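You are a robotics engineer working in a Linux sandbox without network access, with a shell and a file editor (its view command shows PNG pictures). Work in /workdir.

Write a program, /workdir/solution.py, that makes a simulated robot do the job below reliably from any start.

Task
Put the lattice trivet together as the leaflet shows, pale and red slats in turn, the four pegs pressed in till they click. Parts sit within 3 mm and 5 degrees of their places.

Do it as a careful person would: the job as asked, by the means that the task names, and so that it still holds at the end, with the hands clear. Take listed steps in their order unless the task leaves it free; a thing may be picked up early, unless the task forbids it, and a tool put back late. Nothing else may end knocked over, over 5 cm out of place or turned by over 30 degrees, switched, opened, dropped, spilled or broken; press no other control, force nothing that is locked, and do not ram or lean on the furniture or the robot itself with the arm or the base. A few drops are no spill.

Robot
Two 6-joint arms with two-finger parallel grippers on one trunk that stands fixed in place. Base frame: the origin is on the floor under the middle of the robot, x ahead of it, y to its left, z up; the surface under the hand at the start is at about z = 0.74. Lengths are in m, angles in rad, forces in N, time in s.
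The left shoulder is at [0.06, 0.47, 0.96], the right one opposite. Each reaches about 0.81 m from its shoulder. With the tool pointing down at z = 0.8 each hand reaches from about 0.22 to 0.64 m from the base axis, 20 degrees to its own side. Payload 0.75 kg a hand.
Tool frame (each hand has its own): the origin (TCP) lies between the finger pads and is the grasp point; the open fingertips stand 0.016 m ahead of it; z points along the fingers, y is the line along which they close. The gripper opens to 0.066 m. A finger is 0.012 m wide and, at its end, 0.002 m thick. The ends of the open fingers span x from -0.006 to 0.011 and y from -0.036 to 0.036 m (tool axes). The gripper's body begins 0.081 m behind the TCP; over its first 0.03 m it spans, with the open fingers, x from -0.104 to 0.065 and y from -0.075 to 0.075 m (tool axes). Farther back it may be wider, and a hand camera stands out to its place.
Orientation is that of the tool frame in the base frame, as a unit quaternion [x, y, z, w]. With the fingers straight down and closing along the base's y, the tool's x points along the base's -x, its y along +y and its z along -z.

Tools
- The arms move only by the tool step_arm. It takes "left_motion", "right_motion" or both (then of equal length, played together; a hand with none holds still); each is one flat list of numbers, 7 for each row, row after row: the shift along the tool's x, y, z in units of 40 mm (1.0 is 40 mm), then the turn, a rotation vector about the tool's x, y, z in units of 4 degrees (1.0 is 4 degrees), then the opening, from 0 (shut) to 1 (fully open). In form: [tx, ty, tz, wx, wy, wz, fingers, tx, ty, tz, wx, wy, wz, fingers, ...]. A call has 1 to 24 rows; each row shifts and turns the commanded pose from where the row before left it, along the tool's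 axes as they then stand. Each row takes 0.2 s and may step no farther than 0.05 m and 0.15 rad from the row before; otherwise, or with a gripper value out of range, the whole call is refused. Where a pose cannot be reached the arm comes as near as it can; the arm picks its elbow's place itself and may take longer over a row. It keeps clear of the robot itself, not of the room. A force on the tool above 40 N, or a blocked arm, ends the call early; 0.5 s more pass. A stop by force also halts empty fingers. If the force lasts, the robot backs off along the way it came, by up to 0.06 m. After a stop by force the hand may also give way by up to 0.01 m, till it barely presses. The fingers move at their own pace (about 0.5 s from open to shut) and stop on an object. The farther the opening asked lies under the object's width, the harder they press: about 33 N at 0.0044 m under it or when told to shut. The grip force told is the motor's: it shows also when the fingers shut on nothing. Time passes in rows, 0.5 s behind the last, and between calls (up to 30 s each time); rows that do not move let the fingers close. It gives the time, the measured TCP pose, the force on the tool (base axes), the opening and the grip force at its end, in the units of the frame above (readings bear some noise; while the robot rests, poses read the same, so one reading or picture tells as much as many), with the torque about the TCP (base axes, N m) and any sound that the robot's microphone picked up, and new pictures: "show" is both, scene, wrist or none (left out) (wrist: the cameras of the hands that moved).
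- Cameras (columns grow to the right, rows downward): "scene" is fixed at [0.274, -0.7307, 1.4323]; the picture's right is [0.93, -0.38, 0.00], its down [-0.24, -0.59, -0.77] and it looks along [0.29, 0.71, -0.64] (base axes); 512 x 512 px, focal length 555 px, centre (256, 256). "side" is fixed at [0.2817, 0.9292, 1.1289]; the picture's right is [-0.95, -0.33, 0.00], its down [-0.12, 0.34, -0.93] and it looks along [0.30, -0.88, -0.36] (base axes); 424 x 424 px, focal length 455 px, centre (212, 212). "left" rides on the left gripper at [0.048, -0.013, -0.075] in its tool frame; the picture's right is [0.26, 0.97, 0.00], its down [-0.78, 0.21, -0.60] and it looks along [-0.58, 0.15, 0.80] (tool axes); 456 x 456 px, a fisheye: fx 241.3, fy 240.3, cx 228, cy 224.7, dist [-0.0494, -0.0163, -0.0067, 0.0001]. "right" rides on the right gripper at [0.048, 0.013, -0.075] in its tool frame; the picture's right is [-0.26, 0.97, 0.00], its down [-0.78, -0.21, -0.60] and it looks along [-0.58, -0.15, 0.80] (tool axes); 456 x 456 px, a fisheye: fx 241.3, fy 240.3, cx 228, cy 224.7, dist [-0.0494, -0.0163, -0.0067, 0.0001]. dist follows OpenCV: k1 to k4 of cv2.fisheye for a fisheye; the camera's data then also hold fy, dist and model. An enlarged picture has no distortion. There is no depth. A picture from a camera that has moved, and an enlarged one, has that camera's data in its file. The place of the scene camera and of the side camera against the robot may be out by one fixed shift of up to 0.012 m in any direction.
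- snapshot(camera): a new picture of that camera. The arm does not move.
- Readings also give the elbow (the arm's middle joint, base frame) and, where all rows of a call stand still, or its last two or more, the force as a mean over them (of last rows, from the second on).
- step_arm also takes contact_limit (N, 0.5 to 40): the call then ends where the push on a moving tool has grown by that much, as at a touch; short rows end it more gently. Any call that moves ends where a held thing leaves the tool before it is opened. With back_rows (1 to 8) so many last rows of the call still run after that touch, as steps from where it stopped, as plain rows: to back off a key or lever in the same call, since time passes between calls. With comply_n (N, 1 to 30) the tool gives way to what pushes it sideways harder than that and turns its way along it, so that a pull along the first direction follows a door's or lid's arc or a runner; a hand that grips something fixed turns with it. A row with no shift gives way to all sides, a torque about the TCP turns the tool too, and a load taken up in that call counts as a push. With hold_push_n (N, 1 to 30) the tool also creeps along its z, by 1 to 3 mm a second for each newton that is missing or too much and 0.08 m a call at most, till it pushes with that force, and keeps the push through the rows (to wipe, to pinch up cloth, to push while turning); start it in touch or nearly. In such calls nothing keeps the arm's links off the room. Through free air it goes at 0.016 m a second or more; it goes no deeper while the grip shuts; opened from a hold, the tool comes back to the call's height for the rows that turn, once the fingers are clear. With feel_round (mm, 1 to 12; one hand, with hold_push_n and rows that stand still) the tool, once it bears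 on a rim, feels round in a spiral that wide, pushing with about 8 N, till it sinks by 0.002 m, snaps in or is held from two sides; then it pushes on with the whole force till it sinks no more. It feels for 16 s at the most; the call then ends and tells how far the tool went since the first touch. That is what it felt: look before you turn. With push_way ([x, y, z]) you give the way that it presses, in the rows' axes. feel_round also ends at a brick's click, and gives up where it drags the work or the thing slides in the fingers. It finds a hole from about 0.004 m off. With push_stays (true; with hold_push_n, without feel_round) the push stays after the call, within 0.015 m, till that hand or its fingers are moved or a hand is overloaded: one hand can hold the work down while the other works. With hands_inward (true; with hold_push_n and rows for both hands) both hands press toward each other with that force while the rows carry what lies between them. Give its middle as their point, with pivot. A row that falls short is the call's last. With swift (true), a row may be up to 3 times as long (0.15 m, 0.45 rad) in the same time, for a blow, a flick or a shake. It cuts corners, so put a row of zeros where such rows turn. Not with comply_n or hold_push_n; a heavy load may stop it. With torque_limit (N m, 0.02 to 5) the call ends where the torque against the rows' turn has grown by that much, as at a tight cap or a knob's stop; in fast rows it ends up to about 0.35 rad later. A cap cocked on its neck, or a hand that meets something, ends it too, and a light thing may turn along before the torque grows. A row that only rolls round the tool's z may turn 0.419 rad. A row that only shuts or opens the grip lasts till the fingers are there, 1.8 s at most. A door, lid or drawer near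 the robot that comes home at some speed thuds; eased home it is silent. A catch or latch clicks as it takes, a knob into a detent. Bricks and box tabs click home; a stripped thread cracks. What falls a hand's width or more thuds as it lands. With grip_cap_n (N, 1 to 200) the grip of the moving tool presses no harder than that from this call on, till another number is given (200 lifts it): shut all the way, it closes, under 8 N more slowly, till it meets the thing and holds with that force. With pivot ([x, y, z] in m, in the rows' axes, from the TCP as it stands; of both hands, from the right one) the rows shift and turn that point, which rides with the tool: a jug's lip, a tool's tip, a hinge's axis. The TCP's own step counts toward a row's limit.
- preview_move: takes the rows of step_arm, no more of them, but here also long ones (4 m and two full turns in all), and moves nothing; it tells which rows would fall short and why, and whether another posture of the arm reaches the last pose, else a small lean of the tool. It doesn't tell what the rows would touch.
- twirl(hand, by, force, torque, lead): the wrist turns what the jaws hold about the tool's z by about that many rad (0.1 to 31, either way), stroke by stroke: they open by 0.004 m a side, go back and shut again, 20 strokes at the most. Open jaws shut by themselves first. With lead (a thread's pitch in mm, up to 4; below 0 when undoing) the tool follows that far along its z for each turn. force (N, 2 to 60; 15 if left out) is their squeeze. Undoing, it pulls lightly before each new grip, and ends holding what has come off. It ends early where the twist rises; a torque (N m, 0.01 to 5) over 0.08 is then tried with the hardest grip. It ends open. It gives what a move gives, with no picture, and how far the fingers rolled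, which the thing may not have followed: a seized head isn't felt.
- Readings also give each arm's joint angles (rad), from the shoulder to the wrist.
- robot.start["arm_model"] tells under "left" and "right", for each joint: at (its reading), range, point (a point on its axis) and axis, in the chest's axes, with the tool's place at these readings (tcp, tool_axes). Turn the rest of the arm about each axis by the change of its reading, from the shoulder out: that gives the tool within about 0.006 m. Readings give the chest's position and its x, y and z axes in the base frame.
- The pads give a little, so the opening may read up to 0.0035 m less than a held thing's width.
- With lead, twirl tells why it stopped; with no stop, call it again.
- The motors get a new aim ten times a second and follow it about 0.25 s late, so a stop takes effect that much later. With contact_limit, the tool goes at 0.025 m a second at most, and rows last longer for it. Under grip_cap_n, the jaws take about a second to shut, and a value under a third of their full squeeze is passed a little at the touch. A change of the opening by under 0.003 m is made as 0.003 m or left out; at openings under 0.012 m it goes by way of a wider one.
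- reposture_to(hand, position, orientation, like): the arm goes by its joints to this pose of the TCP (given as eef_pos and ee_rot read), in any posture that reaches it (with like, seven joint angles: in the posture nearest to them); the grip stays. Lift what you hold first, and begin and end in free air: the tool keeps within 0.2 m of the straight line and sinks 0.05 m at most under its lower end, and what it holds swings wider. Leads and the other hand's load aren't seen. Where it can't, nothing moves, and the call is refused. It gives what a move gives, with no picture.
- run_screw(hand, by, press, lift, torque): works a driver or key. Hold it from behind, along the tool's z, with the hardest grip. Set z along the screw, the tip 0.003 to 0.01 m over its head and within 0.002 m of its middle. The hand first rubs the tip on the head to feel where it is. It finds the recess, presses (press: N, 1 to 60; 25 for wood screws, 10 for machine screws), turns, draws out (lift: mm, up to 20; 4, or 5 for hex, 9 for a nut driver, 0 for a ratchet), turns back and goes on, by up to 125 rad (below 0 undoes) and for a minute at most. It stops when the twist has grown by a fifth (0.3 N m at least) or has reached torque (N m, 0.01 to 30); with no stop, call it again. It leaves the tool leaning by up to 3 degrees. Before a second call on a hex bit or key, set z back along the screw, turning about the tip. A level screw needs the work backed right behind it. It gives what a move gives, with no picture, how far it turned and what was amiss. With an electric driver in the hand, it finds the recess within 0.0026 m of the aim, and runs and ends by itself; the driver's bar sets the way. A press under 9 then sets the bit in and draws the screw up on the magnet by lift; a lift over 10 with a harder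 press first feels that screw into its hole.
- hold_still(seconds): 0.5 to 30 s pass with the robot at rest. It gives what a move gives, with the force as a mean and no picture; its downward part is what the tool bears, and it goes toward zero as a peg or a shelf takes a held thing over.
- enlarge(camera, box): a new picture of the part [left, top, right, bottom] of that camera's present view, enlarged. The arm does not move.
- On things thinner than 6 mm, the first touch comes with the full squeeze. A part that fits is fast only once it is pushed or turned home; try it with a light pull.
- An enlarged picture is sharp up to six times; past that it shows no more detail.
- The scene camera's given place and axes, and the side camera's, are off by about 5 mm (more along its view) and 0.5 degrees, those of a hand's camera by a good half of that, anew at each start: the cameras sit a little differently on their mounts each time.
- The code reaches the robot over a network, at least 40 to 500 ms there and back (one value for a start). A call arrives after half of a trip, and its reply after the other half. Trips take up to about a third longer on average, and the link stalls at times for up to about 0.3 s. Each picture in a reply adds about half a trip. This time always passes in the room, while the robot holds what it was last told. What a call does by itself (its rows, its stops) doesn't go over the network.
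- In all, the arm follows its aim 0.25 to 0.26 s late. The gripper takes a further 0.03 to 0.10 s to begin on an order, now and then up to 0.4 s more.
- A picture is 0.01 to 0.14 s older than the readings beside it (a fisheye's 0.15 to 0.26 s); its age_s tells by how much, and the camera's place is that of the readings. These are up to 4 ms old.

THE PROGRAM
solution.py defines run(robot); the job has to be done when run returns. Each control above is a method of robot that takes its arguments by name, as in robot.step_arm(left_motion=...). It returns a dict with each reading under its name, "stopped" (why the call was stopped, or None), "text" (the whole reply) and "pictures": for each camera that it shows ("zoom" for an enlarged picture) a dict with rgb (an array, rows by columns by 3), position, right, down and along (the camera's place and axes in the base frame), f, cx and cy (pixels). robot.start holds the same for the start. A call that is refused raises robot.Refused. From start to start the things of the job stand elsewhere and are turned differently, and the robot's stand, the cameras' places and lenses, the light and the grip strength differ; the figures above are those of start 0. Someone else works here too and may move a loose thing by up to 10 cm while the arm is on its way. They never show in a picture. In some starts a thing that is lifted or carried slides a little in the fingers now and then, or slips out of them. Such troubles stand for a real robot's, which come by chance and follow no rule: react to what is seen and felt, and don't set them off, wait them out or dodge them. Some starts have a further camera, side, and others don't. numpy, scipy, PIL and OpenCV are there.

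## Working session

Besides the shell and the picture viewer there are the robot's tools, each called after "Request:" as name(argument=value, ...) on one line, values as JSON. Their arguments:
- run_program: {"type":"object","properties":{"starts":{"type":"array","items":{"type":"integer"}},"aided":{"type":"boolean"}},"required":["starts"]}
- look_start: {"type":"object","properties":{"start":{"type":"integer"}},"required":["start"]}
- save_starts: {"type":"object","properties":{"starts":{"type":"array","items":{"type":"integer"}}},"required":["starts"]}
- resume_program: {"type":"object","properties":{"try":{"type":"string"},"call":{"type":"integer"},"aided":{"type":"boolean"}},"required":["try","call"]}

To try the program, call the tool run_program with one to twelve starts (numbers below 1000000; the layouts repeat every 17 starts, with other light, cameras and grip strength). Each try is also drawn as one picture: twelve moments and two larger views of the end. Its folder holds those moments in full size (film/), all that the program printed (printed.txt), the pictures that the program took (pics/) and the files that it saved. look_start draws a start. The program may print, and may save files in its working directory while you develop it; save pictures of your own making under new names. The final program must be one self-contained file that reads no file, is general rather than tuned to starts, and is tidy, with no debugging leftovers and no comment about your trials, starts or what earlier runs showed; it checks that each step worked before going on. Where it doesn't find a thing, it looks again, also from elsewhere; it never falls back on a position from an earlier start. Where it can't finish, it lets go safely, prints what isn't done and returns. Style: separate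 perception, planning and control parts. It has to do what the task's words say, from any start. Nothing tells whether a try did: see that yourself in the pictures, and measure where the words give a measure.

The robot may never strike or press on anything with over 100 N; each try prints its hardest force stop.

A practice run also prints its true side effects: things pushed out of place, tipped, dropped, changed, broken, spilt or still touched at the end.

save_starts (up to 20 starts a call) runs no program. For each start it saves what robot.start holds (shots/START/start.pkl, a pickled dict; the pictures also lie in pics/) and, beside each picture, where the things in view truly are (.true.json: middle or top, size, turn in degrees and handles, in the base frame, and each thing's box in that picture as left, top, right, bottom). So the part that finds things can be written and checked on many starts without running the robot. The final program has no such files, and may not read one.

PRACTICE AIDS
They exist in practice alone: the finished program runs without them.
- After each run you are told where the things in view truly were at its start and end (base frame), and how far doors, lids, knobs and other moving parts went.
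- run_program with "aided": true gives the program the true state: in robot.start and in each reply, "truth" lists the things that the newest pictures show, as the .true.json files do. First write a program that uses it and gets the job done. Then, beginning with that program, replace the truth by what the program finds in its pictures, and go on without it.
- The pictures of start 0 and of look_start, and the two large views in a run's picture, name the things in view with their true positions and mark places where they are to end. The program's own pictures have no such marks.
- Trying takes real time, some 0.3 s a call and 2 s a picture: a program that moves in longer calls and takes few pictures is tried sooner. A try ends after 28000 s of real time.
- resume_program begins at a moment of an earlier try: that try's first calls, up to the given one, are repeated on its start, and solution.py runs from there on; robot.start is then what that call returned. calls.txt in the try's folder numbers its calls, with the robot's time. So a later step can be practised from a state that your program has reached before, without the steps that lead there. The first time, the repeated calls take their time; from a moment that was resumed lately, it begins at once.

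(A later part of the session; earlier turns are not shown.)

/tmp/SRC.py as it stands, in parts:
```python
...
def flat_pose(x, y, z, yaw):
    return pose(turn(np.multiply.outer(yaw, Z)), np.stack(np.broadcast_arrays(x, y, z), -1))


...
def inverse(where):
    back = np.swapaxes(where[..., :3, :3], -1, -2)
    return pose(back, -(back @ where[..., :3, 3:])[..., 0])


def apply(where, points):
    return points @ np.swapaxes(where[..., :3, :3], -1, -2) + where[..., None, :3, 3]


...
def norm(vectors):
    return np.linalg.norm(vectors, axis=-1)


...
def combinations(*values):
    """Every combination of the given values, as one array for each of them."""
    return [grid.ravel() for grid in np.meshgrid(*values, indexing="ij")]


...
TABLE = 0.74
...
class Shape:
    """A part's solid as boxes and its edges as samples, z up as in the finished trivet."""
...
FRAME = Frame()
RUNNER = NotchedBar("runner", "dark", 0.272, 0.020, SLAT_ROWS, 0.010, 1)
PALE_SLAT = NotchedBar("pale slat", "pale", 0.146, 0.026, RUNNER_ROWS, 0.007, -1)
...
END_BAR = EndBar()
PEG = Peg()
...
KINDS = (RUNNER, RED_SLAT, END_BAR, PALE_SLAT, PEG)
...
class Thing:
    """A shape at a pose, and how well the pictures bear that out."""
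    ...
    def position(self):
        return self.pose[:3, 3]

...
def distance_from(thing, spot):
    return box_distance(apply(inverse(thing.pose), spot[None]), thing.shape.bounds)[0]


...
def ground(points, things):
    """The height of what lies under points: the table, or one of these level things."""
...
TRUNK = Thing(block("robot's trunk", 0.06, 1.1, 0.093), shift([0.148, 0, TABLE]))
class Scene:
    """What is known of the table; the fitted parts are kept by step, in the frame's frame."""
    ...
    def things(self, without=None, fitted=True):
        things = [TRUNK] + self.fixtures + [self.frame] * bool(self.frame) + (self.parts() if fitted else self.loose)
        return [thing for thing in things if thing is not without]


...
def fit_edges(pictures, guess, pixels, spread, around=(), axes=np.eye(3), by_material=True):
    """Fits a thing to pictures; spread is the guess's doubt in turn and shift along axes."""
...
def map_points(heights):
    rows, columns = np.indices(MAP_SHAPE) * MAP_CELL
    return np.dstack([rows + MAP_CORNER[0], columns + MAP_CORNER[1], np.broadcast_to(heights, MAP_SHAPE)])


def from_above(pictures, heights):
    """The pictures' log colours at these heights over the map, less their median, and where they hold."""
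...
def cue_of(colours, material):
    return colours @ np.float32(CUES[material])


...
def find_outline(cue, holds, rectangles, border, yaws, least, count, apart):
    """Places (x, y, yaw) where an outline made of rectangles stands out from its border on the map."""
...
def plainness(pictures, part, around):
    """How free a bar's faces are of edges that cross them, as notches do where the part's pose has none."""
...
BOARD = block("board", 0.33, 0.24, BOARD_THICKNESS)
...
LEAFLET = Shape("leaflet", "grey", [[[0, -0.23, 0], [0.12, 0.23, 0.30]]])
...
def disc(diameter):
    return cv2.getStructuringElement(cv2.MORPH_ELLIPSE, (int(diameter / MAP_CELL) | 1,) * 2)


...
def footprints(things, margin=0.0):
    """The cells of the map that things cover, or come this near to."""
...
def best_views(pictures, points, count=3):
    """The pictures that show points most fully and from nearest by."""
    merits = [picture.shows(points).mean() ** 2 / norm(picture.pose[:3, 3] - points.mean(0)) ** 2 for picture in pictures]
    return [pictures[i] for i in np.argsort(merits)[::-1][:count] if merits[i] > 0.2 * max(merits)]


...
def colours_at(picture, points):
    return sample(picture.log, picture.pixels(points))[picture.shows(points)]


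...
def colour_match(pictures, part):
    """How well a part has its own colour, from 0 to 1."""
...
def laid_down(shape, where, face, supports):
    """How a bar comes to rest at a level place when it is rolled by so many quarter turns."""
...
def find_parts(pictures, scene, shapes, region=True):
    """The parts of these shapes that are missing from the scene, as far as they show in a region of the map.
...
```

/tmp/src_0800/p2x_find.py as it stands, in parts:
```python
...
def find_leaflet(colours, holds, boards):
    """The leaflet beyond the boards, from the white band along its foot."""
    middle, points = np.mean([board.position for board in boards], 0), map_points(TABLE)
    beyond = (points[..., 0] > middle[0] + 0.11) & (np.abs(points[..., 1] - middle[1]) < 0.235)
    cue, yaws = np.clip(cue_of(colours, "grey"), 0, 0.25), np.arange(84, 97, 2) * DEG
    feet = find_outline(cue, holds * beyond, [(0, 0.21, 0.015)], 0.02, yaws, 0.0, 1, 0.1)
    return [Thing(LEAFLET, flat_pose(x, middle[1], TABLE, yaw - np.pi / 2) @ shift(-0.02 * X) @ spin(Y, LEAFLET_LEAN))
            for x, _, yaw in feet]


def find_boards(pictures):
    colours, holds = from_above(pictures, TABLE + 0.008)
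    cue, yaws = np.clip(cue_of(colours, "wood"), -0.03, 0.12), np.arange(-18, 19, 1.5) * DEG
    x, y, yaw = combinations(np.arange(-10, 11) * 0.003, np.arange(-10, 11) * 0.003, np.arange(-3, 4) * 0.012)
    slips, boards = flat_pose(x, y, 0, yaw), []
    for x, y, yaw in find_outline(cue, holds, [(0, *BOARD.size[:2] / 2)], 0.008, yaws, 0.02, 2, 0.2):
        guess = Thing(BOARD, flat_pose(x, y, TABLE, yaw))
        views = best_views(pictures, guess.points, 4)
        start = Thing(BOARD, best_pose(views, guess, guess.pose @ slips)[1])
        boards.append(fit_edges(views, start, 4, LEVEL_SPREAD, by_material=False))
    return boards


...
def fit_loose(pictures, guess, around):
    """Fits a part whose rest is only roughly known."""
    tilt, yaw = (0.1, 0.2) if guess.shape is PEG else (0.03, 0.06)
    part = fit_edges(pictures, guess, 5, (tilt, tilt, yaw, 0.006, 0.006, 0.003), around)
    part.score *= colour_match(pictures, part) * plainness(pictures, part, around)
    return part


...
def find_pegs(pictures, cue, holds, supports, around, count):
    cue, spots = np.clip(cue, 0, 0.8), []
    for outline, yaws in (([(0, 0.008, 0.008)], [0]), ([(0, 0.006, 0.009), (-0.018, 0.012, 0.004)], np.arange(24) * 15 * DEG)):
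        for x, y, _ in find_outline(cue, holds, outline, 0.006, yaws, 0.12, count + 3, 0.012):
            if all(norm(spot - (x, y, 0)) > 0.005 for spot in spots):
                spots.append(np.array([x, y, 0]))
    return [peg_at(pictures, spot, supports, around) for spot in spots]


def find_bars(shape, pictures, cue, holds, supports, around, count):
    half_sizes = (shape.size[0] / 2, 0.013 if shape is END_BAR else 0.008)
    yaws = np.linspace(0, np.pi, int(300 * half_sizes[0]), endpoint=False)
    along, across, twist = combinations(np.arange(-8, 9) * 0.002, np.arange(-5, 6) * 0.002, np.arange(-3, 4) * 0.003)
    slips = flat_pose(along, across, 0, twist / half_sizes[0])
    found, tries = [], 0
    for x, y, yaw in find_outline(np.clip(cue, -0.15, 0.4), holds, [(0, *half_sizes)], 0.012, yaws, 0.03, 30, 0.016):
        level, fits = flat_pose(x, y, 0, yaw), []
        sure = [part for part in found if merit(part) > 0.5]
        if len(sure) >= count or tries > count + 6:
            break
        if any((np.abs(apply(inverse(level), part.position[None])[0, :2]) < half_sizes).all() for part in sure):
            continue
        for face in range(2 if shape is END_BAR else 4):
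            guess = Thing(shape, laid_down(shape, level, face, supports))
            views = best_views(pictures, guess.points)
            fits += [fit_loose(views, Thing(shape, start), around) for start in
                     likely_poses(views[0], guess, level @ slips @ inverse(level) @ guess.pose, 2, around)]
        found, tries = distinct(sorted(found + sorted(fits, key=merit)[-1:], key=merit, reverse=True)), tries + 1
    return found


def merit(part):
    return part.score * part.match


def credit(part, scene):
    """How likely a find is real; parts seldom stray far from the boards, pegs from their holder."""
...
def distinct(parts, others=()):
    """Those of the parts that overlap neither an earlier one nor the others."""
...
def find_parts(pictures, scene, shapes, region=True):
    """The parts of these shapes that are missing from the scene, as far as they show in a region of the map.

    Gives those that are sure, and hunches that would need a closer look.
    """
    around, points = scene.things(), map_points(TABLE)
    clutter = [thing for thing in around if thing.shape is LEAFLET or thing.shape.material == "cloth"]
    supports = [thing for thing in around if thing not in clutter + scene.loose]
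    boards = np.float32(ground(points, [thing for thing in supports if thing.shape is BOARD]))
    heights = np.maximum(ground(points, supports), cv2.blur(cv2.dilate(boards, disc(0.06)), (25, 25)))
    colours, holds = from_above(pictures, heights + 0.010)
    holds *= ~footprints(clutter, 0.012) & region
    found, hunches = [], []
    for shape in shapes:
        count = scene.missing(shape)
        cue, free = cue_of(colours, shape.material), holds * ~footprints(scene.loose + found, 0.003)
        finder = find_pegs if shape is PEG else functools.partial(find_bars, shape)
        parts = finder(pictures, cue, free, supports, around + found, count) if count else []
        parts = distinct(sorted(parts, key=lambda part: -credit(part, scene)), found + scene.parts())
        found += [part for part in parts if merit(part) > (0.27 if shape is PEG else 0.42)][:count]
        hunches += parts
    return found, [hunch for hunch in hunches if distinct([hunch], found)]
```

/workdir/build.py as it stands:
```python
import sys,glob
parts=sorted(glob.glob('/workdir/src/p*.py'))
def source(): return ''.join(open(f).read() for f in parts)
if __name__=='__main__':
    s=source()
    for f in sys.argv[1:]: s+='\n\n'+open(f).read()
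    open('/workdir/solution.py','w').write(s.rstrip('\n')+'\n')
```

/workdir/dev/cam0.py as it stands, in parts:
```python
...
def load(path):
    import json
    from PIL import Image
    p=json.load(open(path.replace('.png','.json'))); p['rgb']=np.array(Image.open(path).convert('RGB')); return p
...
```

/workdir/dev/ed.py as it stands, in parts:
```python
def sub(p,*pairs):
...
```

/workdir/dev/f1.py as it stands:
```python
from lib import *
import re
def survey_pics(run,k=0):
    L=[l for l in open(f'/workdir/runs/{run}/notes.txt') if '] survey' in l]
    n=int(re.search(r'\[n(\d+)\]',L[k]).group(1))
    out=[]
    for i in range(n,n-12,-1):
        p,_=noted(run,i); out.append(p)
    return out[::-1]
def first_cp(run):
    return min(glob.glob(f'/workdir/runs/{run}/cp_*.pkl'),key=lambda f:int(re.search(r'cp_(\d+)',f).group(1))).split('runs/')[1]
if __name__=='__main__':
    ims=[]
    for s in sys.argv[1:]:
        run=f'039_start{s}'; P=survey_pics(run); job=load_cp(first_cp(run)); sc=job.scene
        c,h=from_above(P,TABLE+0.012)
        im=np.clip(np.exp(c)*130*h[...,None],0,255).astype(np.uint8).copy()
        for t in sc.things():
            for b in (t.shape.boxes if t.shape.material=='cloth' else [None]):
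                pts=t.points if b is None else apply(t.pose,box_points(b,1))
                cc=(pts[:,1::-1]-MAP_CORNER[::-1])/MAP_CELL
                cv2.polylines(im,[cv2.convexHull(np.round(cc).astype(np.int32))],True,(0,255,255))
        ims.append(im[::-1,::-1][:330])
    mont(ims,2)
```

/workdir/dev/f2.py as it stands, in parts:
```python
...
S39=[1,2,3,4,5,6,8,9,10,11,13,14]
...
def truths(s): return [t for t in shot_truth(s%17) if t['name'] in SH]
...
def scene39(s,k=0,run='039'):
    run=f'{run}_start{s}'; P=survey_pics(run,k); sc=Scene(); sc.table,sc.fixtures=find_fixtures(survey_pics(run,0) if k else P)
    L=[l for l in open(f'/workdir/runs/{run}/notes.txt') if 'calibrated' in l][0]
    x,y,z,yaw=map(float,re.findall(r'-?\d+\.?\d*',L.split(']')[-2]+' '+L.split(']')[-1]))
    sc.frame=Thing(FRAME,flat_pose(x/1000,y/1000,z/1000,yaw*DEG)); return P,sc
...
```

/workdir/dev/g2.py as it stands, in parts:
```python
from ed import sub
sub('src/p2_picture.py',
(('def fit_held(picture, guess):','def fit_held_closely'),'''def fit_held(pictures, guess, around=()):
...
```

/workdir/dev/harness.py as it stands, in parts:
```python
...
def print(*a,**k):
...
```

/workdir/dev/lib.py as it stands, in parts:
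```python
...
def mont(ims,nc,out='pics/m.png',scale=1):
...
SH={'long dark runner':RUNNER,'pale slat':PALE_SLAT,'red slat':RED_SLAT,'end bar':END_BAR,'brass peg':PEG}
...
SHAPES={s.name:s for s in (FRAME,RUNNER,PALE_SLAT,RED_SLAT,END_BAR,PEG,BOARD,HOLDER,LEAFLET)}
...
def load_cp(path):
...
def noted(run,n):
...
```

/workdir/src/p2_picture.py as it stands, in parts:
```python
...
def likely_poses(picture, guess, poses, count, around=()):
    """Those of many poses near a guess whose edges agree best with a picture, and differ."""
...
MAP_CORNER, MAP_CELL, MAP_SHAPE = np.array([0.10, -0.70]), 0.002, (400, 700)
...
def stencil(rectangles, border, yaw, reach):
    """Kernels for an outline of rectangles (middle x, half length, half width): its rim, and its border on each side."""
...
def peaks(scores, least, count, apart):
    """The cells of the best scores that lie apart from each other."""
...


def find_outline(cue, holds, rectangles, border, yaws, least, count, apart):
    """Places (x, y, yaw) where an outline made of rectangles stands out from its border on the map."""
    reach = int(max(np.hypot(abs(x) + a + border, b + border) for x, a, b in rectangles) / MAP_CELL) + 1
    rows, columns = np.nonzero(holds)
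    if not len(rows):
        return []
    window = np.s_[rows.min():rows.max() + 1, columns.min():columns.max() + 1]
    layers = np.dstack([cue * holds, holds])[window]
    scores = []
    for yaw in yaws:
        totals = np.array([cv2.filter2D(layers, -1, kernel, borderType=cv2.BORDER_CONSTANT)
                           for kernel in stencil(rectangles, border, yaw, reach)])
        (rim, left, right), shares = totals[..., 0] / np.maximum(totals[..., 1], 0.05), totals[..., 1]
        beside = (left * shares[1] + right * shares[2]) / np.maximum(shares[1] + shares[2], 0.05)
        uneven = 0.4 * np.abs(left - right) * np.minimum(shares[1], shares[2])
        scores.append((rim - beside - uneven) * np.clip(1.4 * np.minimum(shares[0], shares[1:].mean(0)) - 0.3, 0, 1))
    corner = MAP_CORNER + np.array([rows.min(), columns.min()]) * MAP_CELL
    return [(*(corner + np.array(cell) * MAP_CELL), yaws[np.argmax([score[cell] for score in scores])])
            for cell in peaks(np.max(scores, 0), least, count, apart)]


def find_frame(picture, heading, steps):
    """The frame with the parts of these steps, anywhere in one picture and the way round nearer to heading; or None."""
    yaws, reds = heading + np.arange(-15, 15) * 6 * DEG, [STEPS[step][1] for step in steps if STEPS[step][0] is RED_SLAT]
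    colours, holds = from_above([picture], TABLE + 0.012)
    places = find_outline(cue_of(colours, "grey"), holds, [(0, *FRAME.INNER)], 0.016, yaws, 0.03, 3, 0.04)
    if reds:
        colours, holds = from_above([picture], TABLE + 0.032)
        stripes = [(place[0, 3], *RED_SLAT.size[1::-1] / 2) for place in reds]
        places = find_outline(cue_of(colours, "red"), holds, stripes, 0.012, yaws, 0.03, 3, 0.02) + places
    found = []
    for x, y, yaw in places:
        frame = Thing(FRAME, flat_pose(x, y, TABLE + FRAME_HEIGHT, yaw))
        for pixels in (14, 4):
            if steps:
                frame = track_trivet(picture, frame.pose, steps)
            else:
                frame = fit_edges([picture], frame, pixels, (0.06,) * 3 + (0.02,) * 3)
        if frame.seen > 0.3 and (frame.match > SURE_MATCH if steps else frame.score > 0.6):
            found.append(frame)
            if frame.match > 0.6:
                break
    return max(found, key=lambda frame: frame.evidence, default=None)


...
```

View /workdir/pics/m.png

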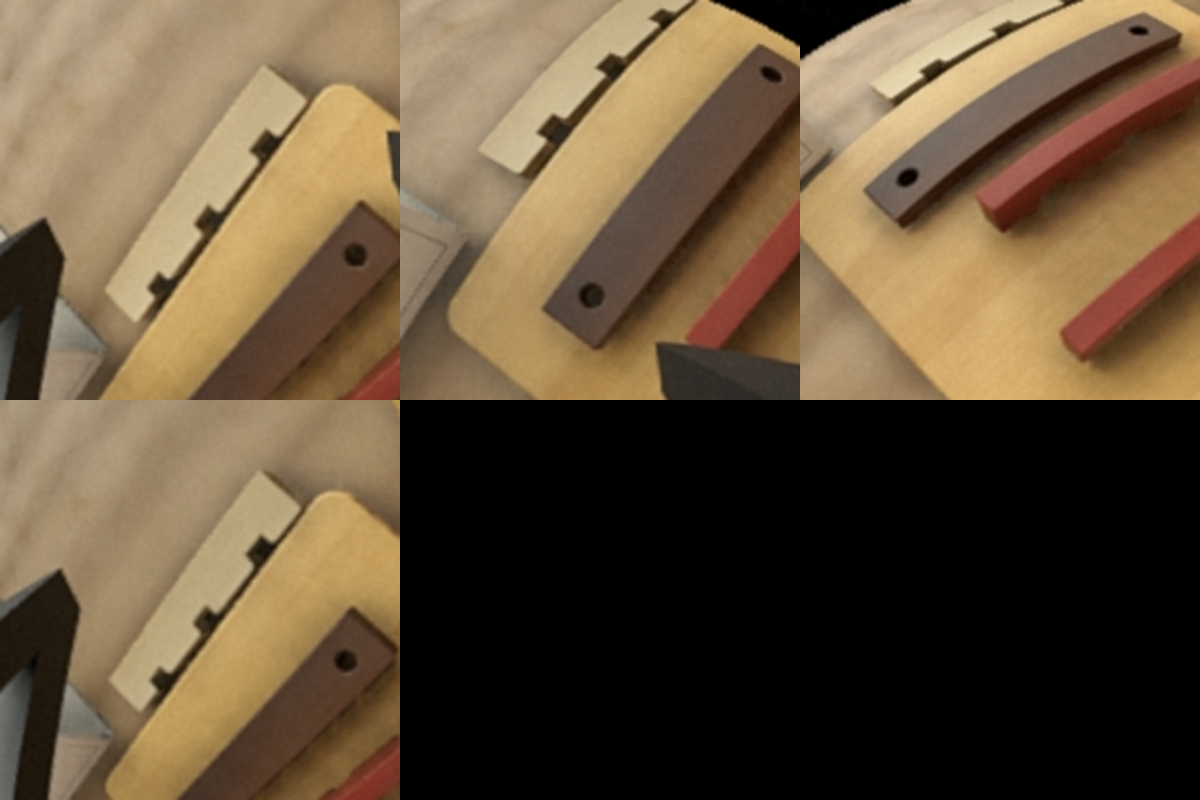

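```bash
cd /workdir/dev; cat > g4.py <<'E'
from lib import *
job=load_cp('041_start0/cp_507.pkl'); scene=job.scene
P=[noted('041_start0',n)[0] for n in list(range(102,114))]
around, points = scene.things(), map_points(TABLE)
clutter = [thing for thing in around if thing.shape is LEAFLET or thing.shape.material == "cloth"]
supports = [thing for thing in around if thing not in clutter + scene.loose]
boards = np.float32(ground(points, [thing for thing in supports if thing.shape is BOARD]))
heights = np.maximum(ground(points, supports), cv2.blur(cv2.dilate(boards, disc(0.06)), (25, 25)))
colours, holds = from_above(P, heights + 0.010)
holds *= ~footprints(clutter, 0.012)
cue=cue_of(colours,'pale'); free=holds*~footprints(scene.loose,0.003)
im=np.dstack([(np.clip(cue,-.15,.4)+.15)/.55*255]*3); im[...,2]*=free
mont([im[::-1,::-1],(np.exp(colours)*110)[::-1,::-1]],1,scale=1.4)
print([(t.shape.name,t.extent) for t in clutter])
hs=(0.073,0.008); yaws=np.linspace(0, np.pi, int(300 * hs[0]), endpoint=False)
print(np.array(find_outline(np.clip(cue, -0.15, 0.4), free, [(0, *hs)], 0.012, yaws, 0.03, 30, 0.016)))
for face in (1,3):
  g=Thing(PALE_SLAT,laid_down(PALE_SLAT,flat_pose(.727,-.32,0,np.pi/2),face,supports)); V=best_views(P,g.points)
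  f=fit_edges(V,g,5,(.03,.03,.06,.006,.006,.003),around); print(face,f.position,f.score,f.match,colour_match(V,f),plainness(V,f,around))
  core = apply(f.pose, np.outer(np.linspace(-0.4, 0.4, 9) * .146, X)); c=np.median(np.vstack([colours_at(p,core)-p.arm.table_colour for p in V]),0); print(c[0]-c[1],c[1]-c[2],c.mean())
E
python3 g4.py
```

```text
[('leaflet', array([[ 0.72, -0.23,  0.69],
       [ 0.96,  0.23,  1.01]])), ('cloth', array([[0.61, 0.48, 0.74],
       [0.78, 0.66, 0.83]])), ('cloth', array([[ 0.57, -0.65,  0.74],
       [ 0.76, -0.45,  0.83]]))]
[[ 0.39 -0.07  2.84]
 [ 0.41 -0.04  2.84]
 [ 0.44 -0.05  2.84]
 [ 0.42  0.    2.84]
 [ 0.36 -0.02  2.84]
 [ 0.45 -0.01  2.84]
 [ 0.38  0.02  2.84]
 [ 0.28 -0.03  2.69]
 [ 0.29  0.01  2.69]
 [ 0.32  0.08  2.84]
 [ 0.31  0.04  2.99]
 [ 0.17 -0.02  1.65]
 [ 0.17  0.02  1.5 ]
 [ 0.56  0.44  2.99]
 [ 0.73 -0.32  1.65]
 [ 0.72 -0.29  1.65]
 [ 0.39  0.05  2.69]
 [ 0.41 -0.31  1.65]
 [ 0.41 -0.27  1.65]
 [ 0.59  0.4   0.  ]
 [ 0.54  0.11  1.5 ]
 [ 0.55  0.5   1.5 ]
 [ 0.41 -0.34  1.65]
 [ 0.46  0.5   1.5 ]
 [ 0.55  0.4   0.  ]
 [ 0.6   0.44  2.99]
 [ 0.51  0.51  1.5 ]
 [ 0.2   0.16  1.5 ]
 [ 0.23 -0.13  1.5 ]
 [ 0.2   0.14  1.5 ]]
1 [ 0.73 -0.32  0.75] 0.4212490722005247 0.654789785640698 1.0 1.0
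-0.0829587 -0.03941822 0.2732396
3 [ 0.73 -0.32  0.75] 0.29955305869324517 0.45383640582413703 1.0 0.9022494472569037
-0.081122875 -0.03863716 0.27259937
```

View /workdir/pics/m.png

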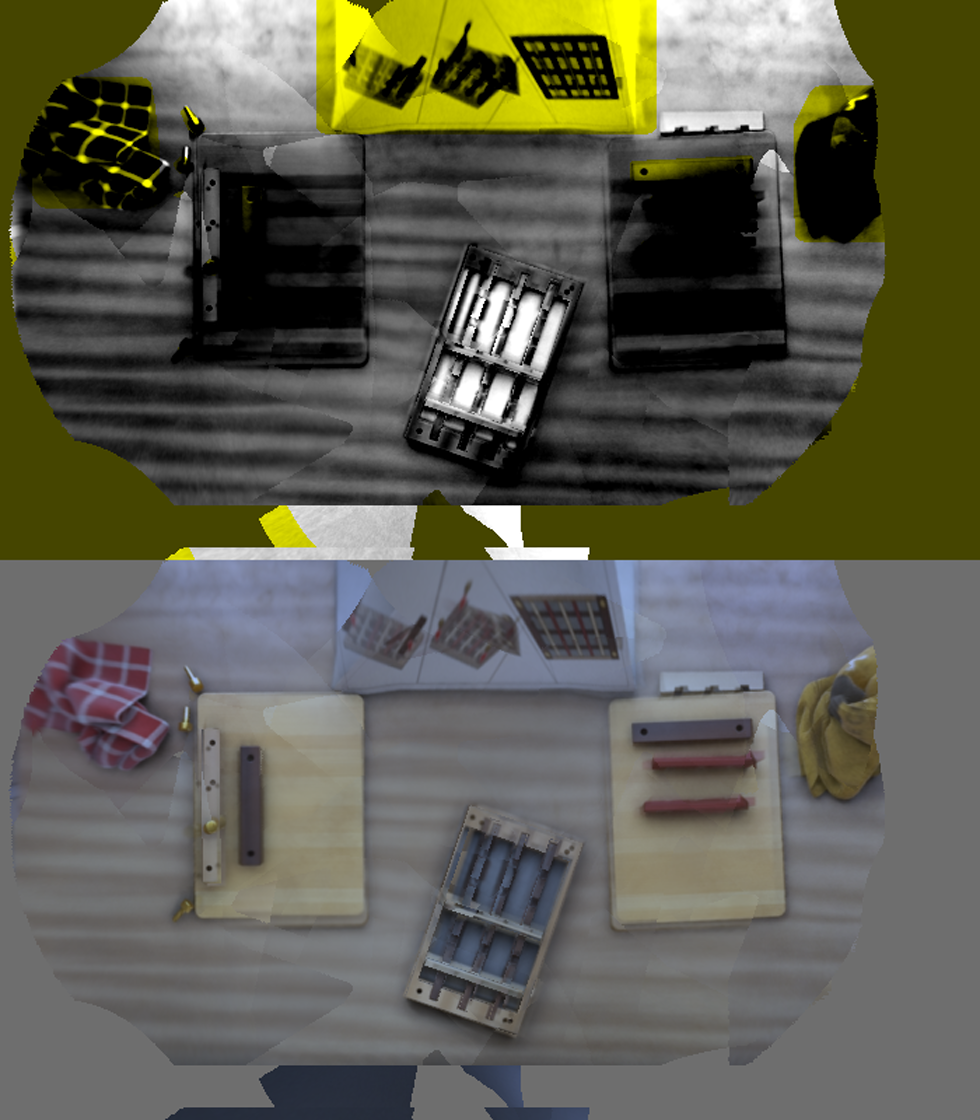

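```bash
cd /workdir/dev; cat f2.py; cat truth.py | head -40; for r in ../runs/039_start* ../runs/041_start* ../runs/03[4-8]_start*; do echo -n "$(basename $r): "; grep -E "survey" $r/notes.txt | awk '{printf "%s ", $2}'; ls $r/cp_* 2>/dev/null | sed 's/.*cp_//; s/.pkl//' | sort -n | head -1; done; ls ../runs | grep -E "start(15|16)$"
```

```text
from f1 import *
VERBOSE[0]=False
S39=[1,2,3,4,5,6,8,9,10,11,13,14]
def centre(f): return f.position-(.0125*f.pose[:3,2] if f.shape is PEG else 0)
def truths(s): return [t for t in shot_truth(s%17) if t['name'] in SH]
def report(s,F,H=(),sc=None):
    T=truths(s); used=set(); out=[]
    for t in T:
        c=[f for f in F if f.shape is SH[t['name']] and norm(centre(f)-t['centre'])<.024]
        if not c:
            HH=sorted([h for h in H if h.shape is SH[t['name']]],key=lambda h:-credit(h,sc)); r=[(i,round(float(merit(h)),2),round(float(h.match),2)) for i,h in enumerate(HH) if norm(centre(h)-t['centre'])<.04]
            out.append(f"MISS {t['name']} {t['centre']} {t['tilt']} hunch {r}"); continue
        f=max(c,key=merit); used|={id(x) for x in c}; tilt=np.arccos(f.pose[2,2])/DEG
        if f.shape is END_BAR: tilt=min(tilt,180-tilt)
        e=(centre(f)-t['centre'])*1000
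        out.append(f"{f.shape.name[:3]}{merit(f)*100:.0f}"+(f" z{e[2]:.0f}" if abs(e[2])>3 else '')+(f" T{tilt:.0f}/{t['tilt']}" if abs(tilt-t['tilt'])>6 else ''))
    fa=' '.join(f"{f.shape.name[:3]}{merit(f)*100:.0f}@{f.position[0]*100:.0f},{f.position[1]*100:.0f}" for f in sorted(F,key=merit)[::-1] if id(f) not in used)
    print(s,'; '.join(out),'  FALSE '+fa if fa else '',flush=True)
def scene39(s,k=0,run='039'):
    run=f'{run}_start{s}'; P=survey_pics(run,k); sc=Scene(); sc.table,sc.fixtures=find_fixtures(survey_pics(run,0) if k else P)
    L=[l for l in open(f'/workdir/runs/{run}/notes.txt') if 'calibrated' in l][0]
    x,y,z,yaw=map(float,re.findall(r'-?\d+\.?\d*',L.split(']')[-2]+' '+L.split(']')[-1]))
    sc.frame=Thing(FRAME,flat_pose(x/1000,y/1000,z/1000,yaw*DEG)); return P,sc
def top(P,sc):
    c,h=from_above(P,TABLE+0.012)
    im=np.clip(np.exp(c)*130*h[...,None],0,255).astype(np.uint8).copy()
    for t in sc.things():
        for b in (t.shape.boxes if t.shape.material=='cloth' else [None]):
            pts=t.points if b is None else apply(t.pose,box_points(b,1))
            cc=(pts[:,1::-1]-MAP_CORNER[::-1])/MAP_CELL
            cv2.polylines(im,[cv2.convexHull(np.round(cc).astype(np.int32))],True,(0,255,255))
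    return im[::-1,::-1][:300]
if __name__=='__main__':
    for s in list(map(int,sys.argv[1:])) or S39:
        P,sc=scene39(s); t0=time.time(); F,H=find_parts(P,sc,KINDS); report(s,F,H,sc); sc.loose=F
        Image.fromarray(top(P,sc)).save(f'/tmp/top{s}.png')
        b,h=max(sc.fixtures[:2],key=lambda b:b.position[1]),sc.fixtures[2]
        print('    boards',[round(float(x.match),2) for x in sc.fixtures[:3]],twist_of(inverse(b.pose)@h.pose)[[3,4,2]]*1000,len(sc.fixtures),f'{time.time()-t0:.0f}s',flush=True)
SH={'long dark runner':RUNNER,'pale slat':PALE_SLAT,'red slat':RED_SLAT,'end bar':END_BAR,'brass peg':PEG}
def truth_scene(truth):
    sc=Scene(); sc.fixtures=[]; xs=map_points(0)
    for t in truth:
        n=t['name']; c=np.array(t['centre']) if 'centre' in t else None
        if n=='trivet frame': sc.frame=Thing(FRAME,flat_pose(*c[:2],.765,t['yaw']*DEG))
        elif 'board' in n:
            w=flat_pose(*c[:2],.74,t['yaw']*DEG+np.pi/2); sc.fixtures.append(blk('board',w,(.33,.24,.01)))
            if 'runner' in n: sc.fixtures.append(blk('holder',w@shift([-.005,.098,.01]),(.2,.03,.028))); bx=c[0]; mid=c[1]-.297
            else: bx=c[0]; mid=c[1]+.297
        elif n in SH:
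            sh=SH[n]; yaw=t['yaw']*DEG+(np.pi/2 if n=='end bar' else 0); w=flat_pose(*c,yaw)
            if sh is PEG: w=w@spin(Y,t['tilt']*DEG)@shift([0,0,.0125])
            elif t['tilt']>60: w=w@spin(X,t['tilt']*DEG)
            sc.loose.append(Thing(sh,w))
    names=[t['name'] for t in truth]
    if 'runner board' not in names:
        w=flat_pose(bx,mid+.297,.74,0); sc.fixtures+=[blk('board',w,(.33,.24,.01)),blk('holder',w@shift([-.005,.098,.01]),(.2,.03,.028))]
    if 'slat board' not in names: sc.fixtures.append(blk('board',flat_pose(bx,mid-.297,.74,0),(.33,.24,.01)))
    sc.fixtures+=[blk('leaflet',flat_pose(bx+.265,mid,.74,0),(.193,.42,.265)),blk('cloth',flat_pose(.695,.567,.74,0),(.17,.175,.035)),blk('cloth',flat_pose(.675,-.545,.74,0),(.17,.17,.07))]
    sc.table=(xs[...,0]>bx-.33)&(np.abs(xs[...,1])<.62)
    return sc
def blk(n,w,size): return Thing(block(n,*size),w)
039_start1: [n013] [n025] [n176] 160
039_start10: [n013] [n025] [n192] 155
039_start11: [n013] 118
039_start13: [n013] [n025] [n037] [n127] [n139] [n151] 202
039_start14: [n013] 122
039_start2: [n013] 114
039_start3: [n013] [n202] [n216] [n230] 134
039_start4: [n013] [n176] 119
039_start5: [n013] [n025] [n037] [n142] [n154] 197
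039_start6: [n013] [n025] 153
039_start8: [n013] 128
039_start9: [n013] [n025] [n037] [n128] [n140] [n152] 217
041_start0: [n013] [n029] [n044] [n060] [n113] [n127] [n139] [n155] [n169] [n183] 331
041_start7: [n013] [n092] [n111] [n123] [n137] [n153] [n167] [n181] [n193] [n209] [n224] [n240] [n254] [n266] [n282] 119
034_start12: [n013] 118
035_start12: 506
036_start12: 506
037_start12: 038_start12: [n192] [n204] 506
010_start15
010_start16grep: ../runs/037_start12/notes.txt: No such file or directory
```

```bash
cd /workdir; cat dev/f1.py | head -20; cat > dev/g5.py <<'E'
from ed import sub
sub('src/p2_picture.py',
(('def find_outline','def find_frame'),'''def find_outline(cue, holds, outlines, border, yaws, least, count, apart):
    """Places (x, y, yaw) where one of some outlines, each made of rectangles, stands out from its border on the map."""
    reach = int(max(np.hypot(abs(x) + a + border, b + border) for x, a, b in np.vstack(outlines)) / MAP_CELL) + 1
    rows, columns = np.nonzero(holds)
    if not len(rows):
        return []
    window = np.s_[rows.min():rows.max() + 1, columns.min():columns.max() + 1]
    layers = np.dstack([cue * holds, holds])[window]
    scores = []
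    for rectangles, yaw in itertools.product(outlines, yaws):
        totals = np.array([cv2.filter2D(layers, -1, kernel, borderType=cv2.BORDER_CONSTANT)
                           for kernel in stencil(rectangles, border, yaw, reach)])
        (rim, left, right), shares = totals[..., 0] / np.maximum(totals[..., 1], 0.05), totals[..., 1]
        beside = (left * shares[1] + right * shares[2]) / np.maximum(shares[1] + shares[2], 0.05)
        uneven = 0.4 * np.abs(left - right) * np.minimum(shares[1], shares[2])
        scores.append((rim - beside - uneven) * np.clip(1.4 * np.minimum(shares[0], shares[1:].mean(0)) - 0.3, 0, 1))
    corner = MAP_CORNER + np.array([rows.min(), columns.min()]) * MAP_CELL
    return [(*(corner + np.array(cell) * MAP_CELL), yaws[np.argmax([score[cell] for score in scores]) % len(yaws)])
            for cell in peaks(np.max(scores, 0), least, count, apart)]


'''),
('[(0, *FRAME.INNER)], 0.016','[[(0, *FRAME.INNER)]], 0.016'),
('holds, stripes, 0.012','holds, [stripes], 0.012'))
sub('src/p2x_find.py',
('[(0, 0.21, 0.015)], 0.02','[[(0, 0.21, 0.015)]], 0.02'),
('[(0, *BOARD.size[:2] / 2)], 0.008','[[(0, *BOARD.size[:2] / 2)]], 0.008'),
('find_outline(cue, holds, outline, 0.006','find_outline(cue, holds, [outline], 0.006'),
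(('def find_bars','def merit'),'''def find_bars(shape, pictures, cue, holds, supports, around, count):
    """Bars that stand or lie; the frame, which is full of their likes, gets few of the tries."""
    half = shape.size[0] / 2
    outlines = [[(0, half, width)] for width in {RUNNER: [0.008], END_BAR: [0.013]}.get(shape, [0.008, 0.013])]
    yaws = np.linspace(0, np.pi, int(300 * half), endpoint=False)
    along, across, twist = combinations(np.arange(-8, 9) * 0.002, np.arange(-5, 6) * 0.002, np.arange(-3, 4) * 0.003)
    slips = flat_pose(along, across, 0, twist / half)
    found, tries = [], {False: count + 6, True: 4}
    for x, y, yaw in find_outline(np.clip(cue, -0.15, 0.4), holds, outlines, 0.012, yaws, 0.02, 50, 0.016):
        level, fits = flat_pose(x, y, 0, yaw), []
        sure = [part for part in found if merit(part) > 0.5]
        on_frame = any(distance_from(thing, np.array([x, y, TABLE])) < 0.005 for thing in supports if thing.shape is FRAME)
        if len(sure) >= count or not tries[on_frame]:
            continue
        if any((np.abs(apply(inverse(level), part.position[None])[0, :2]) < (half, 0.012)).all() for part in sure):
            continue
        for face in range(2 if shape is END_BAR else 4):
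            guess = Thing(shape, laid_down(shape, level, face, supports))
            views = best_views(pictures, guess.points)
            fits += [fit_loose(views, Thing(shape, start), around) for start in
                     likely_poses(views[0], guess, level @ slips @ inverse(level) @ guess.pose, 2, around)]
        found = distinct(sorted(found + sorted(fits, key=merit)[-1:], key=merit, reverse=True))
        tries[on_frame] -= 1
    return found


'''),
('holds *= ~footprints(clutter, 0.012) & region','holds *= ~footprints(clutter + [TRUNK], 0.012) & region'))
E
python3 dev/g5.py; cd dev; cat > g6.py <<'E'
# cache first surveys
from f2 import *
import pickle
out={}
for run,s in [('039',s) for s in S39]+[('041',0),('041',7),('034',12)]:
    P,sc=scene39(s,0,run)
    out[s]=(run,sc.table,[(t.shape if t.shape.material=='cloth' else t.shape.name,t.pose) for t in sc.fixtures],sc.frame.pose)
    for i,(a,w) in enumerate(out[s][2]):
        if not isinstance(a,str): out[s][2][i]=(a.boxes,w)
pickle.dump(out,open('surv.pkl','wb'))
E
time python3 g6.py
```

```text
from lib import *
import re
def survey_pics(run,k=0):
    L=[l for l in open(f'/workdir/runs/{run}/notes.txt') if '] survey' in l]
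    n=int(re.search(r'\[n(\d+)\]',L[k]).group(1))
    out=[]
    for i in range(n,n-12,-1):
        p,_=noted(run,i); out.append(p)
    return out[::-1]
def first_cp(run):
    return min(glob.glob(f'/workdir/runs/{run}/cp_*.pkl'),key=lambda f:int(re.search(r'cp_(\d+)',f).group(1))).split('runs/')[1]
if __name__=='__main__':
    ims=[]
    for s in sys.argv[1:]:
        run=f'039_start{s}'; P=survey_pics(run); job=load_cp(first_cp(run)); sc=job.scene
        c,h=from_above(P,TABLE+0.012)
        im=np.clip(np.exp(c)*130*h[...,None],0,255).astype(np.uint8).copy()
        for t in sc.things():
            for b in (t.shape.boxes if t.shape.material=='cloth' else [None]):
                pts=t.points if b is None else apply(t.pose,box_points(b,1))
real	0m57.193s
user	1m3.995s
sys	0m0.505s
```

```bash
cd /workdir/dev; cat > g7.py <<'E'
from f2 import *
import lib,pickle
S=pickle.load(open('surv.pkl','rb'))
def cached(s):
    run,table,fx,fr=S[s]; sc=Scene(); sc.table=table; sc.frame=Thing(FRAME,fr)
    sc.fixtures=[Thing(SHAPES[a] if isinstance(a,str) else Shape('cloth','cloth',a),w) for a,w in fx]
    return survey_pics(f'{run}_start{s}',0),sc
if __name__=='__main__':
  rows=[]
  for s in map(int,sys.argv[1:]):
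    P,sc=cached(s); t0=time.time(); F,H=find_parts(P,sc,KINDS[:4]); T=truths(s)
    for f in F+H:
        tr=[t for t in T if SH[t['name']] is f.shape and norm(f.position-t['centre'])<.012]
        V=best_views(P,f.points); cm=colour_match(V,f); pl=plainness(V,f,sc.things())
        rows.append((s,f.shape.name,f.pose,bool(tr),f.score,f.match,cm,pl,f in F))
    miss=[(t['name'],t['centre'],t['tilt']) for t in T if SH[t['name']] is not PEG and not any(SH[t['name']] is f.shape and norm(f.position-t['centre'])<.012 for f in F+H)]
    print(s,f'{time.time()-t0:.0f}s','none for',miss,flush=True)
  pickle.dump(rows,open(f'/tmp/rows{sys.argv[1]}.pkl','wb'))
E
(OMP_NUM_THREADS=1 python3 g7.py 0 1 2 3 4 5 6 7 > /tmp/a.txt 2>&1 &  OMP_NUM_THREADS=1 python3 g7.py 8 9 10 11 12 13 14 > /tmp/b.txt 2>&1; wait); cat /tmp/a.txt /tmp/b.txt; cat > g8.py <<'E'
import pickle,numpy as np
R=pickle.load(open('/tmp/rows0.pkl','rb'))+pickle.load(open('/tmp/rows8.pkl','rb'))
for name in ('runner','red slat','end bar','pale slat'):
    print(name)
    t=sorted([r for r in R if r[1]==name and r[3]],key=lambda r:r[4]*r[5])[:7]
    f=sorted([r for r in R if r[1]==name and not r[3]],key=lambda r:-r[5]*r[6]*r[7])[:7]
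    for r in t+f: print('  ',r[3],r[8],r[0],(r[2][:3,3]*1000).astype(int),int(np.degrees(np.arccos(r[2][2,2]))),'merit %.2f outline %.2f match %.2f colour %.2f plain %.2f'%(r[4]*r[5],r[4]/(r[6]*r[7]+1e-9),*r[5:8]))
E
python3 g8.py
```

```text
0 33s none for []
1 30s none for []
2 35s none for [('end bar', [0.7, -0.281, 0.756], 7)]
3 20s none for []
4 41s none for []
5 36s none for []
6 39s none for []
7 29s none for []
8 33s none for []
9 20s none for []
10 52s none for [('long dark runner', [0.523, 0.291, 0.76], 0), ('pale slat', [0.552, -0.187, 0.763], 0), ('end bar', [0.541, 0.34, 0.756], 0)]
11 31s none for []
12 34s none for []
13 27s none for []
14 21s none for []
runner
   True False 6 [480 161 745] 91 merit 0.23 outline 0.50 match 0.46 colour 1.00 plain 1.00
   True True 4 [686 286 760] 0 merit 0.42 outline 0.65 match 0.65 colour 1.00 plain 1.00
   True True 12 [538 147 758] 1 merit 0.48 outline 0.80 match 0.60 colour 1.00 plain 1.00
   True True 10 [507 207 763] 1 merit 0.48 outline 0.80 match 0.60 colour 1.00 plain 1.00
   True True 10 [541 242 762] 1 merit 0.48 outline 0.79 match 0.61 colour 1.00 plain 1.00
   True True 3 [420 197 761] 2 merit 0.53 outline 0.89 match 0.59 colour 1.00 plain 1.00
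   True True 12 [539 191 757] 0 merit 0.54 outline 0.87 match 0.62 colour 1.00 plain 1.00
   False False 4 [396 -62 743] 83 merit 0.36 outline 0.60 match 0.61 colour 1.00 plain 1.00
   False True 10 [511 294 763] 0 merit 0.45 outline 0.82 match 0.55 colour 1.00 plain 1.00
   False False 12 [529 -58 757] 177 merit 0.25 outline 0.52 match 0.54 colour 1.00 plain 0.88
   False False 4 [587 -49 776] 5 merit 0.05 outline 0.14 match 0.36 colour 1.00 plain 0.95
   False False 4 [548 -29 768] 7 merit 0.05 outline 0.17 match 0.37 colour 1.00 plain 0.85
   False False 10 [592  53 769] 3 merit 0.11 outline 0.36 match 0.48 colour 1.00 plain 0.64
   False False 4 [ 646 -284  744] 90 merit 0.10 outline 0.33 match 0.38 colour 1.00 plain 0.77
red slat
   True True 8 [ 595 -243  763] 0 merit 0.46 outline 0.76 match 0.61 colour 1.00 plain 1.00
   True True 7 [ 577 -253  745] 88 merit 0.49 outline 0.77 match 0.64 colour 1.00 plain 1.00
   True True 3 [ 405 -160  743] 91 merit 0.52 outline 0.80 match 0.65 colour 1.00 plain 1.00
   True True 2 [ 531 -239  764] 2 merit 0.53 outline 0.80 match 0.67 colour 1.00 plain 1.00
   True True 0 [ 548 -293  762] 1 merit 0.54 outline 0.87 match 0.62 colour 1.00 plain 1.00
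   True True 5 [ 600 -329  763] 1 merit 0.56 outline 0.82 match 0.68 colour 1.00 plain 1.00
   True True 13 [ 547 -280  762] 1 merit 0.58 outline 0.86 match 0.67 colour 1.00 plain 1.00
   False False 8 [ 633 -231  761] 0 merit 0.05 outline 0.22 match 0.40 colour 0.73 plain 0.83
   False False 8 [ 676 -299  771] 6 merit 0.00 outline 0.37 match 0.46 colour 0.00 plain 0.90
   False False 8 [ 426 -204  757] 91 merit 0.01 outline 33.93 match 0.42 colour 0.00 plain 0.80
   False False 8 [529 -42 768] 89 merit 0.00 outline 0.16 match 0.48 colour 0.00 plain 0.75
   False False 8 [576  89 766] 90 merit 0.00 outline 0.16 match 0.27 colour 0.00 plain 0.80
   False False 7 [612  10 765] 90 merit 0.00 outline 0.13 match 0.37 colour 0.00 plain 0.39
   False False 7 [ 634 -313  752] 90 merit 0.00 outline 0.30 match 0.36 colour 0.00 plain 0.75
end bar
   True False 5 [ 719 -348  753] 6 merit 0.42 outline 0.60 match 0.69 colour 1.00 plain 1.00
   True True 4 [ 713 -324  756] 7 merit 0.44 outline 0.62 match 0.70 colour 1.00 plain 1.00
   True True 6 [ 714 -346  755] 8 merit 0.54 outline 0.69 match 0.78 colour 1.00 plain 1.00
   True True 3 [ 705 -332  753] 0 merit 0.55 outline 0.82 match 0.67 colour 1.00 plain 1.00
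   True True 8 [ 685 -294  755] 1 merit 0.55 outline 0.82 match 0.67 colour 1.00 plain 1.00
   True True 1 [553 336 754] 0 merit 0.56 outline 0.93 match 0.73 colour 0.82 plain 1.00
   True True 14 [ 702 -369  755] 9 merit 0.59 outline 0.75 match 0.80 colour 1.00 plain 1.00
   False False 6 [481  77 751] 89 merit 0.27 outline 0.46 match 0.60 colour 1.00 plain 1.00
   False True 10 [529 343 757] 2 merit 0.42 outline 0.76 match 0.56 colour 1.00 plain 1.00
   False False 2 [ 694 -291  750] 1 merit 0.23 outline 0.42 match 0.54 colour 1.00 plain 1.00
   False False 4 [ 371 -274  752] 86 merit 0.20 outline 0.44 match 0.45 colour 1.00 plain 1.00
   False False 6 [532 162 744] 1 merit 0.34 outline 0.83 match 0.53 colour 0.94 plain 0.82
   False False 2 [356  29 750] 89 merit 0.21 outline 0.52 match 0.44 colour 0.95 plain 0.97
   False False 10 [506 109 767] 84 merit 0.23 outline 0.58 match 0.52 colour 0.75 plain 1.00
pale slat
   True False 0 [ 728 -316  745] 91 merit 0.38 outline 0.60 match 0.63 colour 1.00 plain 1.00
   True False 5 [ 404 -238  761] 7 merit 0.39 outline 0.69 match 0.57 colour 1.00 plain 1.00
   True True 11 [ 354 -325  745] 91 merit 0.48 outline 0.73 match 0.66 colour 1.00 plain 1.00
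   True True 1 [ 484 -353  762] 0 merit 0.48 outline 0.77 match 0.63 colour 1.00 plain 1.00
   True True 2 [ 486 -227  764] 0 merit 0.49 outline 0.69 match 0.70 colour 1.00 plain 1.00
   True True 8 [ 503 -245  763] 1 merit 0.52 outline 0.82 match 0.63 colour 1.00 plain 1.00
   True True 10 [ 485 -324  765] 2 merit 0.52 outline 0.78 match 0.66 colour 1.00 plain 1.00
   False False 11 [535   3 745] 2 merit 0.24 outline 0.49 match 0.50 colour 1.00 plain 1.00
   False False 5 [227 396 753] 179 merit 0.21 outline 0.44 match 0.47 colour 1.00 plain 1.00
   False False 1 [506 700 745] 89 merit 0.25 outline 0.55 match 0.45 colour 1.00 plain 1.00
   False False 10 [542 398 790] 94 merit 0.25 outline 0.58 match 0.45 colour 1.00 plain 0.97
   False False 7 [ 549 -494  749] 90 merit 0.35 outline 0.82 match 0.43 colour 1.00 plain 1.00
   False False 11 [ 212 -423  750] 178 merit 0.15 outline 0.36 match 0.42 colour 1.00 plain 1.00
   False False 2 [590  79 765] 171 merit 0.08 outline 0.19 match 0.49 colour 0.91 plain 0.93
```

```bash
cd /workdir/runs; grep -B8 -A3 "was refused" 041_start0/notes.txt | cut -c1-250; grep -h "reply" 039_*/notes.txt 041_*/notes.txt | sed 's/^#[0-9]* *//; s/[0-9][0-9.]*/N/g' | cut -c1-220 | sort | uniq -c | sort -rn | head -20;  grep -h "TROUBLE" 039_*/notes.txt | sed 's/^#[0-9]* *//' | cut -c1-120 | sort | uniq -c | sort -rn | head -30
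```

```text
#82 [n014] search [ 727.9 -316.5  760. ] 0.045 []
#82 [n015] search [ 727.9 -316.5  760. ] 0.045 []
#90 [n016] search [611.3  44.5 760. ] 0.045 []
#90 [n017] search [611.3  44.5 760. ] 0.045 []
#129 [n029] survey
#129  found [('run', 521, 257, 760, 0, 0.68), ('run', 533, 290, 760, 0, 0.64), ('run', 533, 202, 760, 0, 0.58), ('red', 610, -305, 763, 1, 0.73), ('red', 548, -293, 762, 1, 0.54), ('end', 654, -288, 756, 3, 0.69), ('end', 548, 341, 754, 2, 0.64), ('p
#135 [n030] search [ 728.5 -316.5  760. ] 0.045 []
#135 [n031] search [ 728.5 -316.5  760. ] 0.045 []
#140  TROUBLE reposture_to was refused: it found no way there; nothing moved 
#145 [n032] locate (array([512.4,  15.9, 765.1]), np.float64(14.30133004631787), np.float64(0.804573562301218))
#180  calibrated [9 9 9 9 9 9 9 9 9 9 9 9 9 9 9 9 9 9 9 9] [0, 0, 0, 0, 0, 0, 0, 0, 0, 0, 0, 0, 0, 0, 0, 0, 0, 0, 0, 0] [513.3  16.4 765. ] 14.457
#219 [n044] survey
     67 reply ['stopped in row N (left hand): touch']
     61 reply ['stopped in row N (right hand): touch']
     30 reply ['heard: snap']
      3 reply ['stopped in row N (left hand): the held thing left the tool; the commanded pose is now the measured one']
      2 reply ['stopped in row N (right hand): the held thing left the tool; the commanded pose is now the measured one']
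      1 reply ['stopped in row N (left hand): the force on the tool passed its limit at N N (the readings are from after the stop); the commanded pose is now the measured one']
      1 reply ['stopped in row N (left hand): the arm was blocked; the commanded pose is now the measured one']
     11 TROUBLE the peg does not go into its place 
      8 TROUBLE the fingers missed their hold 
      7 TROUBLE no end bar can be made out 
      6 TROUBLE the peg is not where it was 
      5 TROUBLE the runner does not go into its place 
      4 TROUBLE no way to hand the peg over 
      2 TROUBLE the runner is not where it was 
      2 TROUBLE the peg can't be gripped where it lies 
      2 TROUBLE the end bar is not where it was 
      1 TROUBLE the runner has left the left hand 
      1 TROUBLE the red slat lies the other way up 
      1 TROUBLE the red slat has left the right hand 
      1 TROUBLE the peg has left the left hand 
      1 TROUBLE the peg does not click in 
      1 TROUBLE the pale slat is not where it was 
      1 TROUBLE the pale slat does not go into its place 
      1 TROUBLE the left arm was stopped on its way: stopped in row 5 (left hand): the arm was blocked; the commanded pose is no
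      1 TROUBLE the frame has been moved 
      1 TROUBLE the end bar has left the right hand 
      1 TROUBLE no peg can be made out 
```

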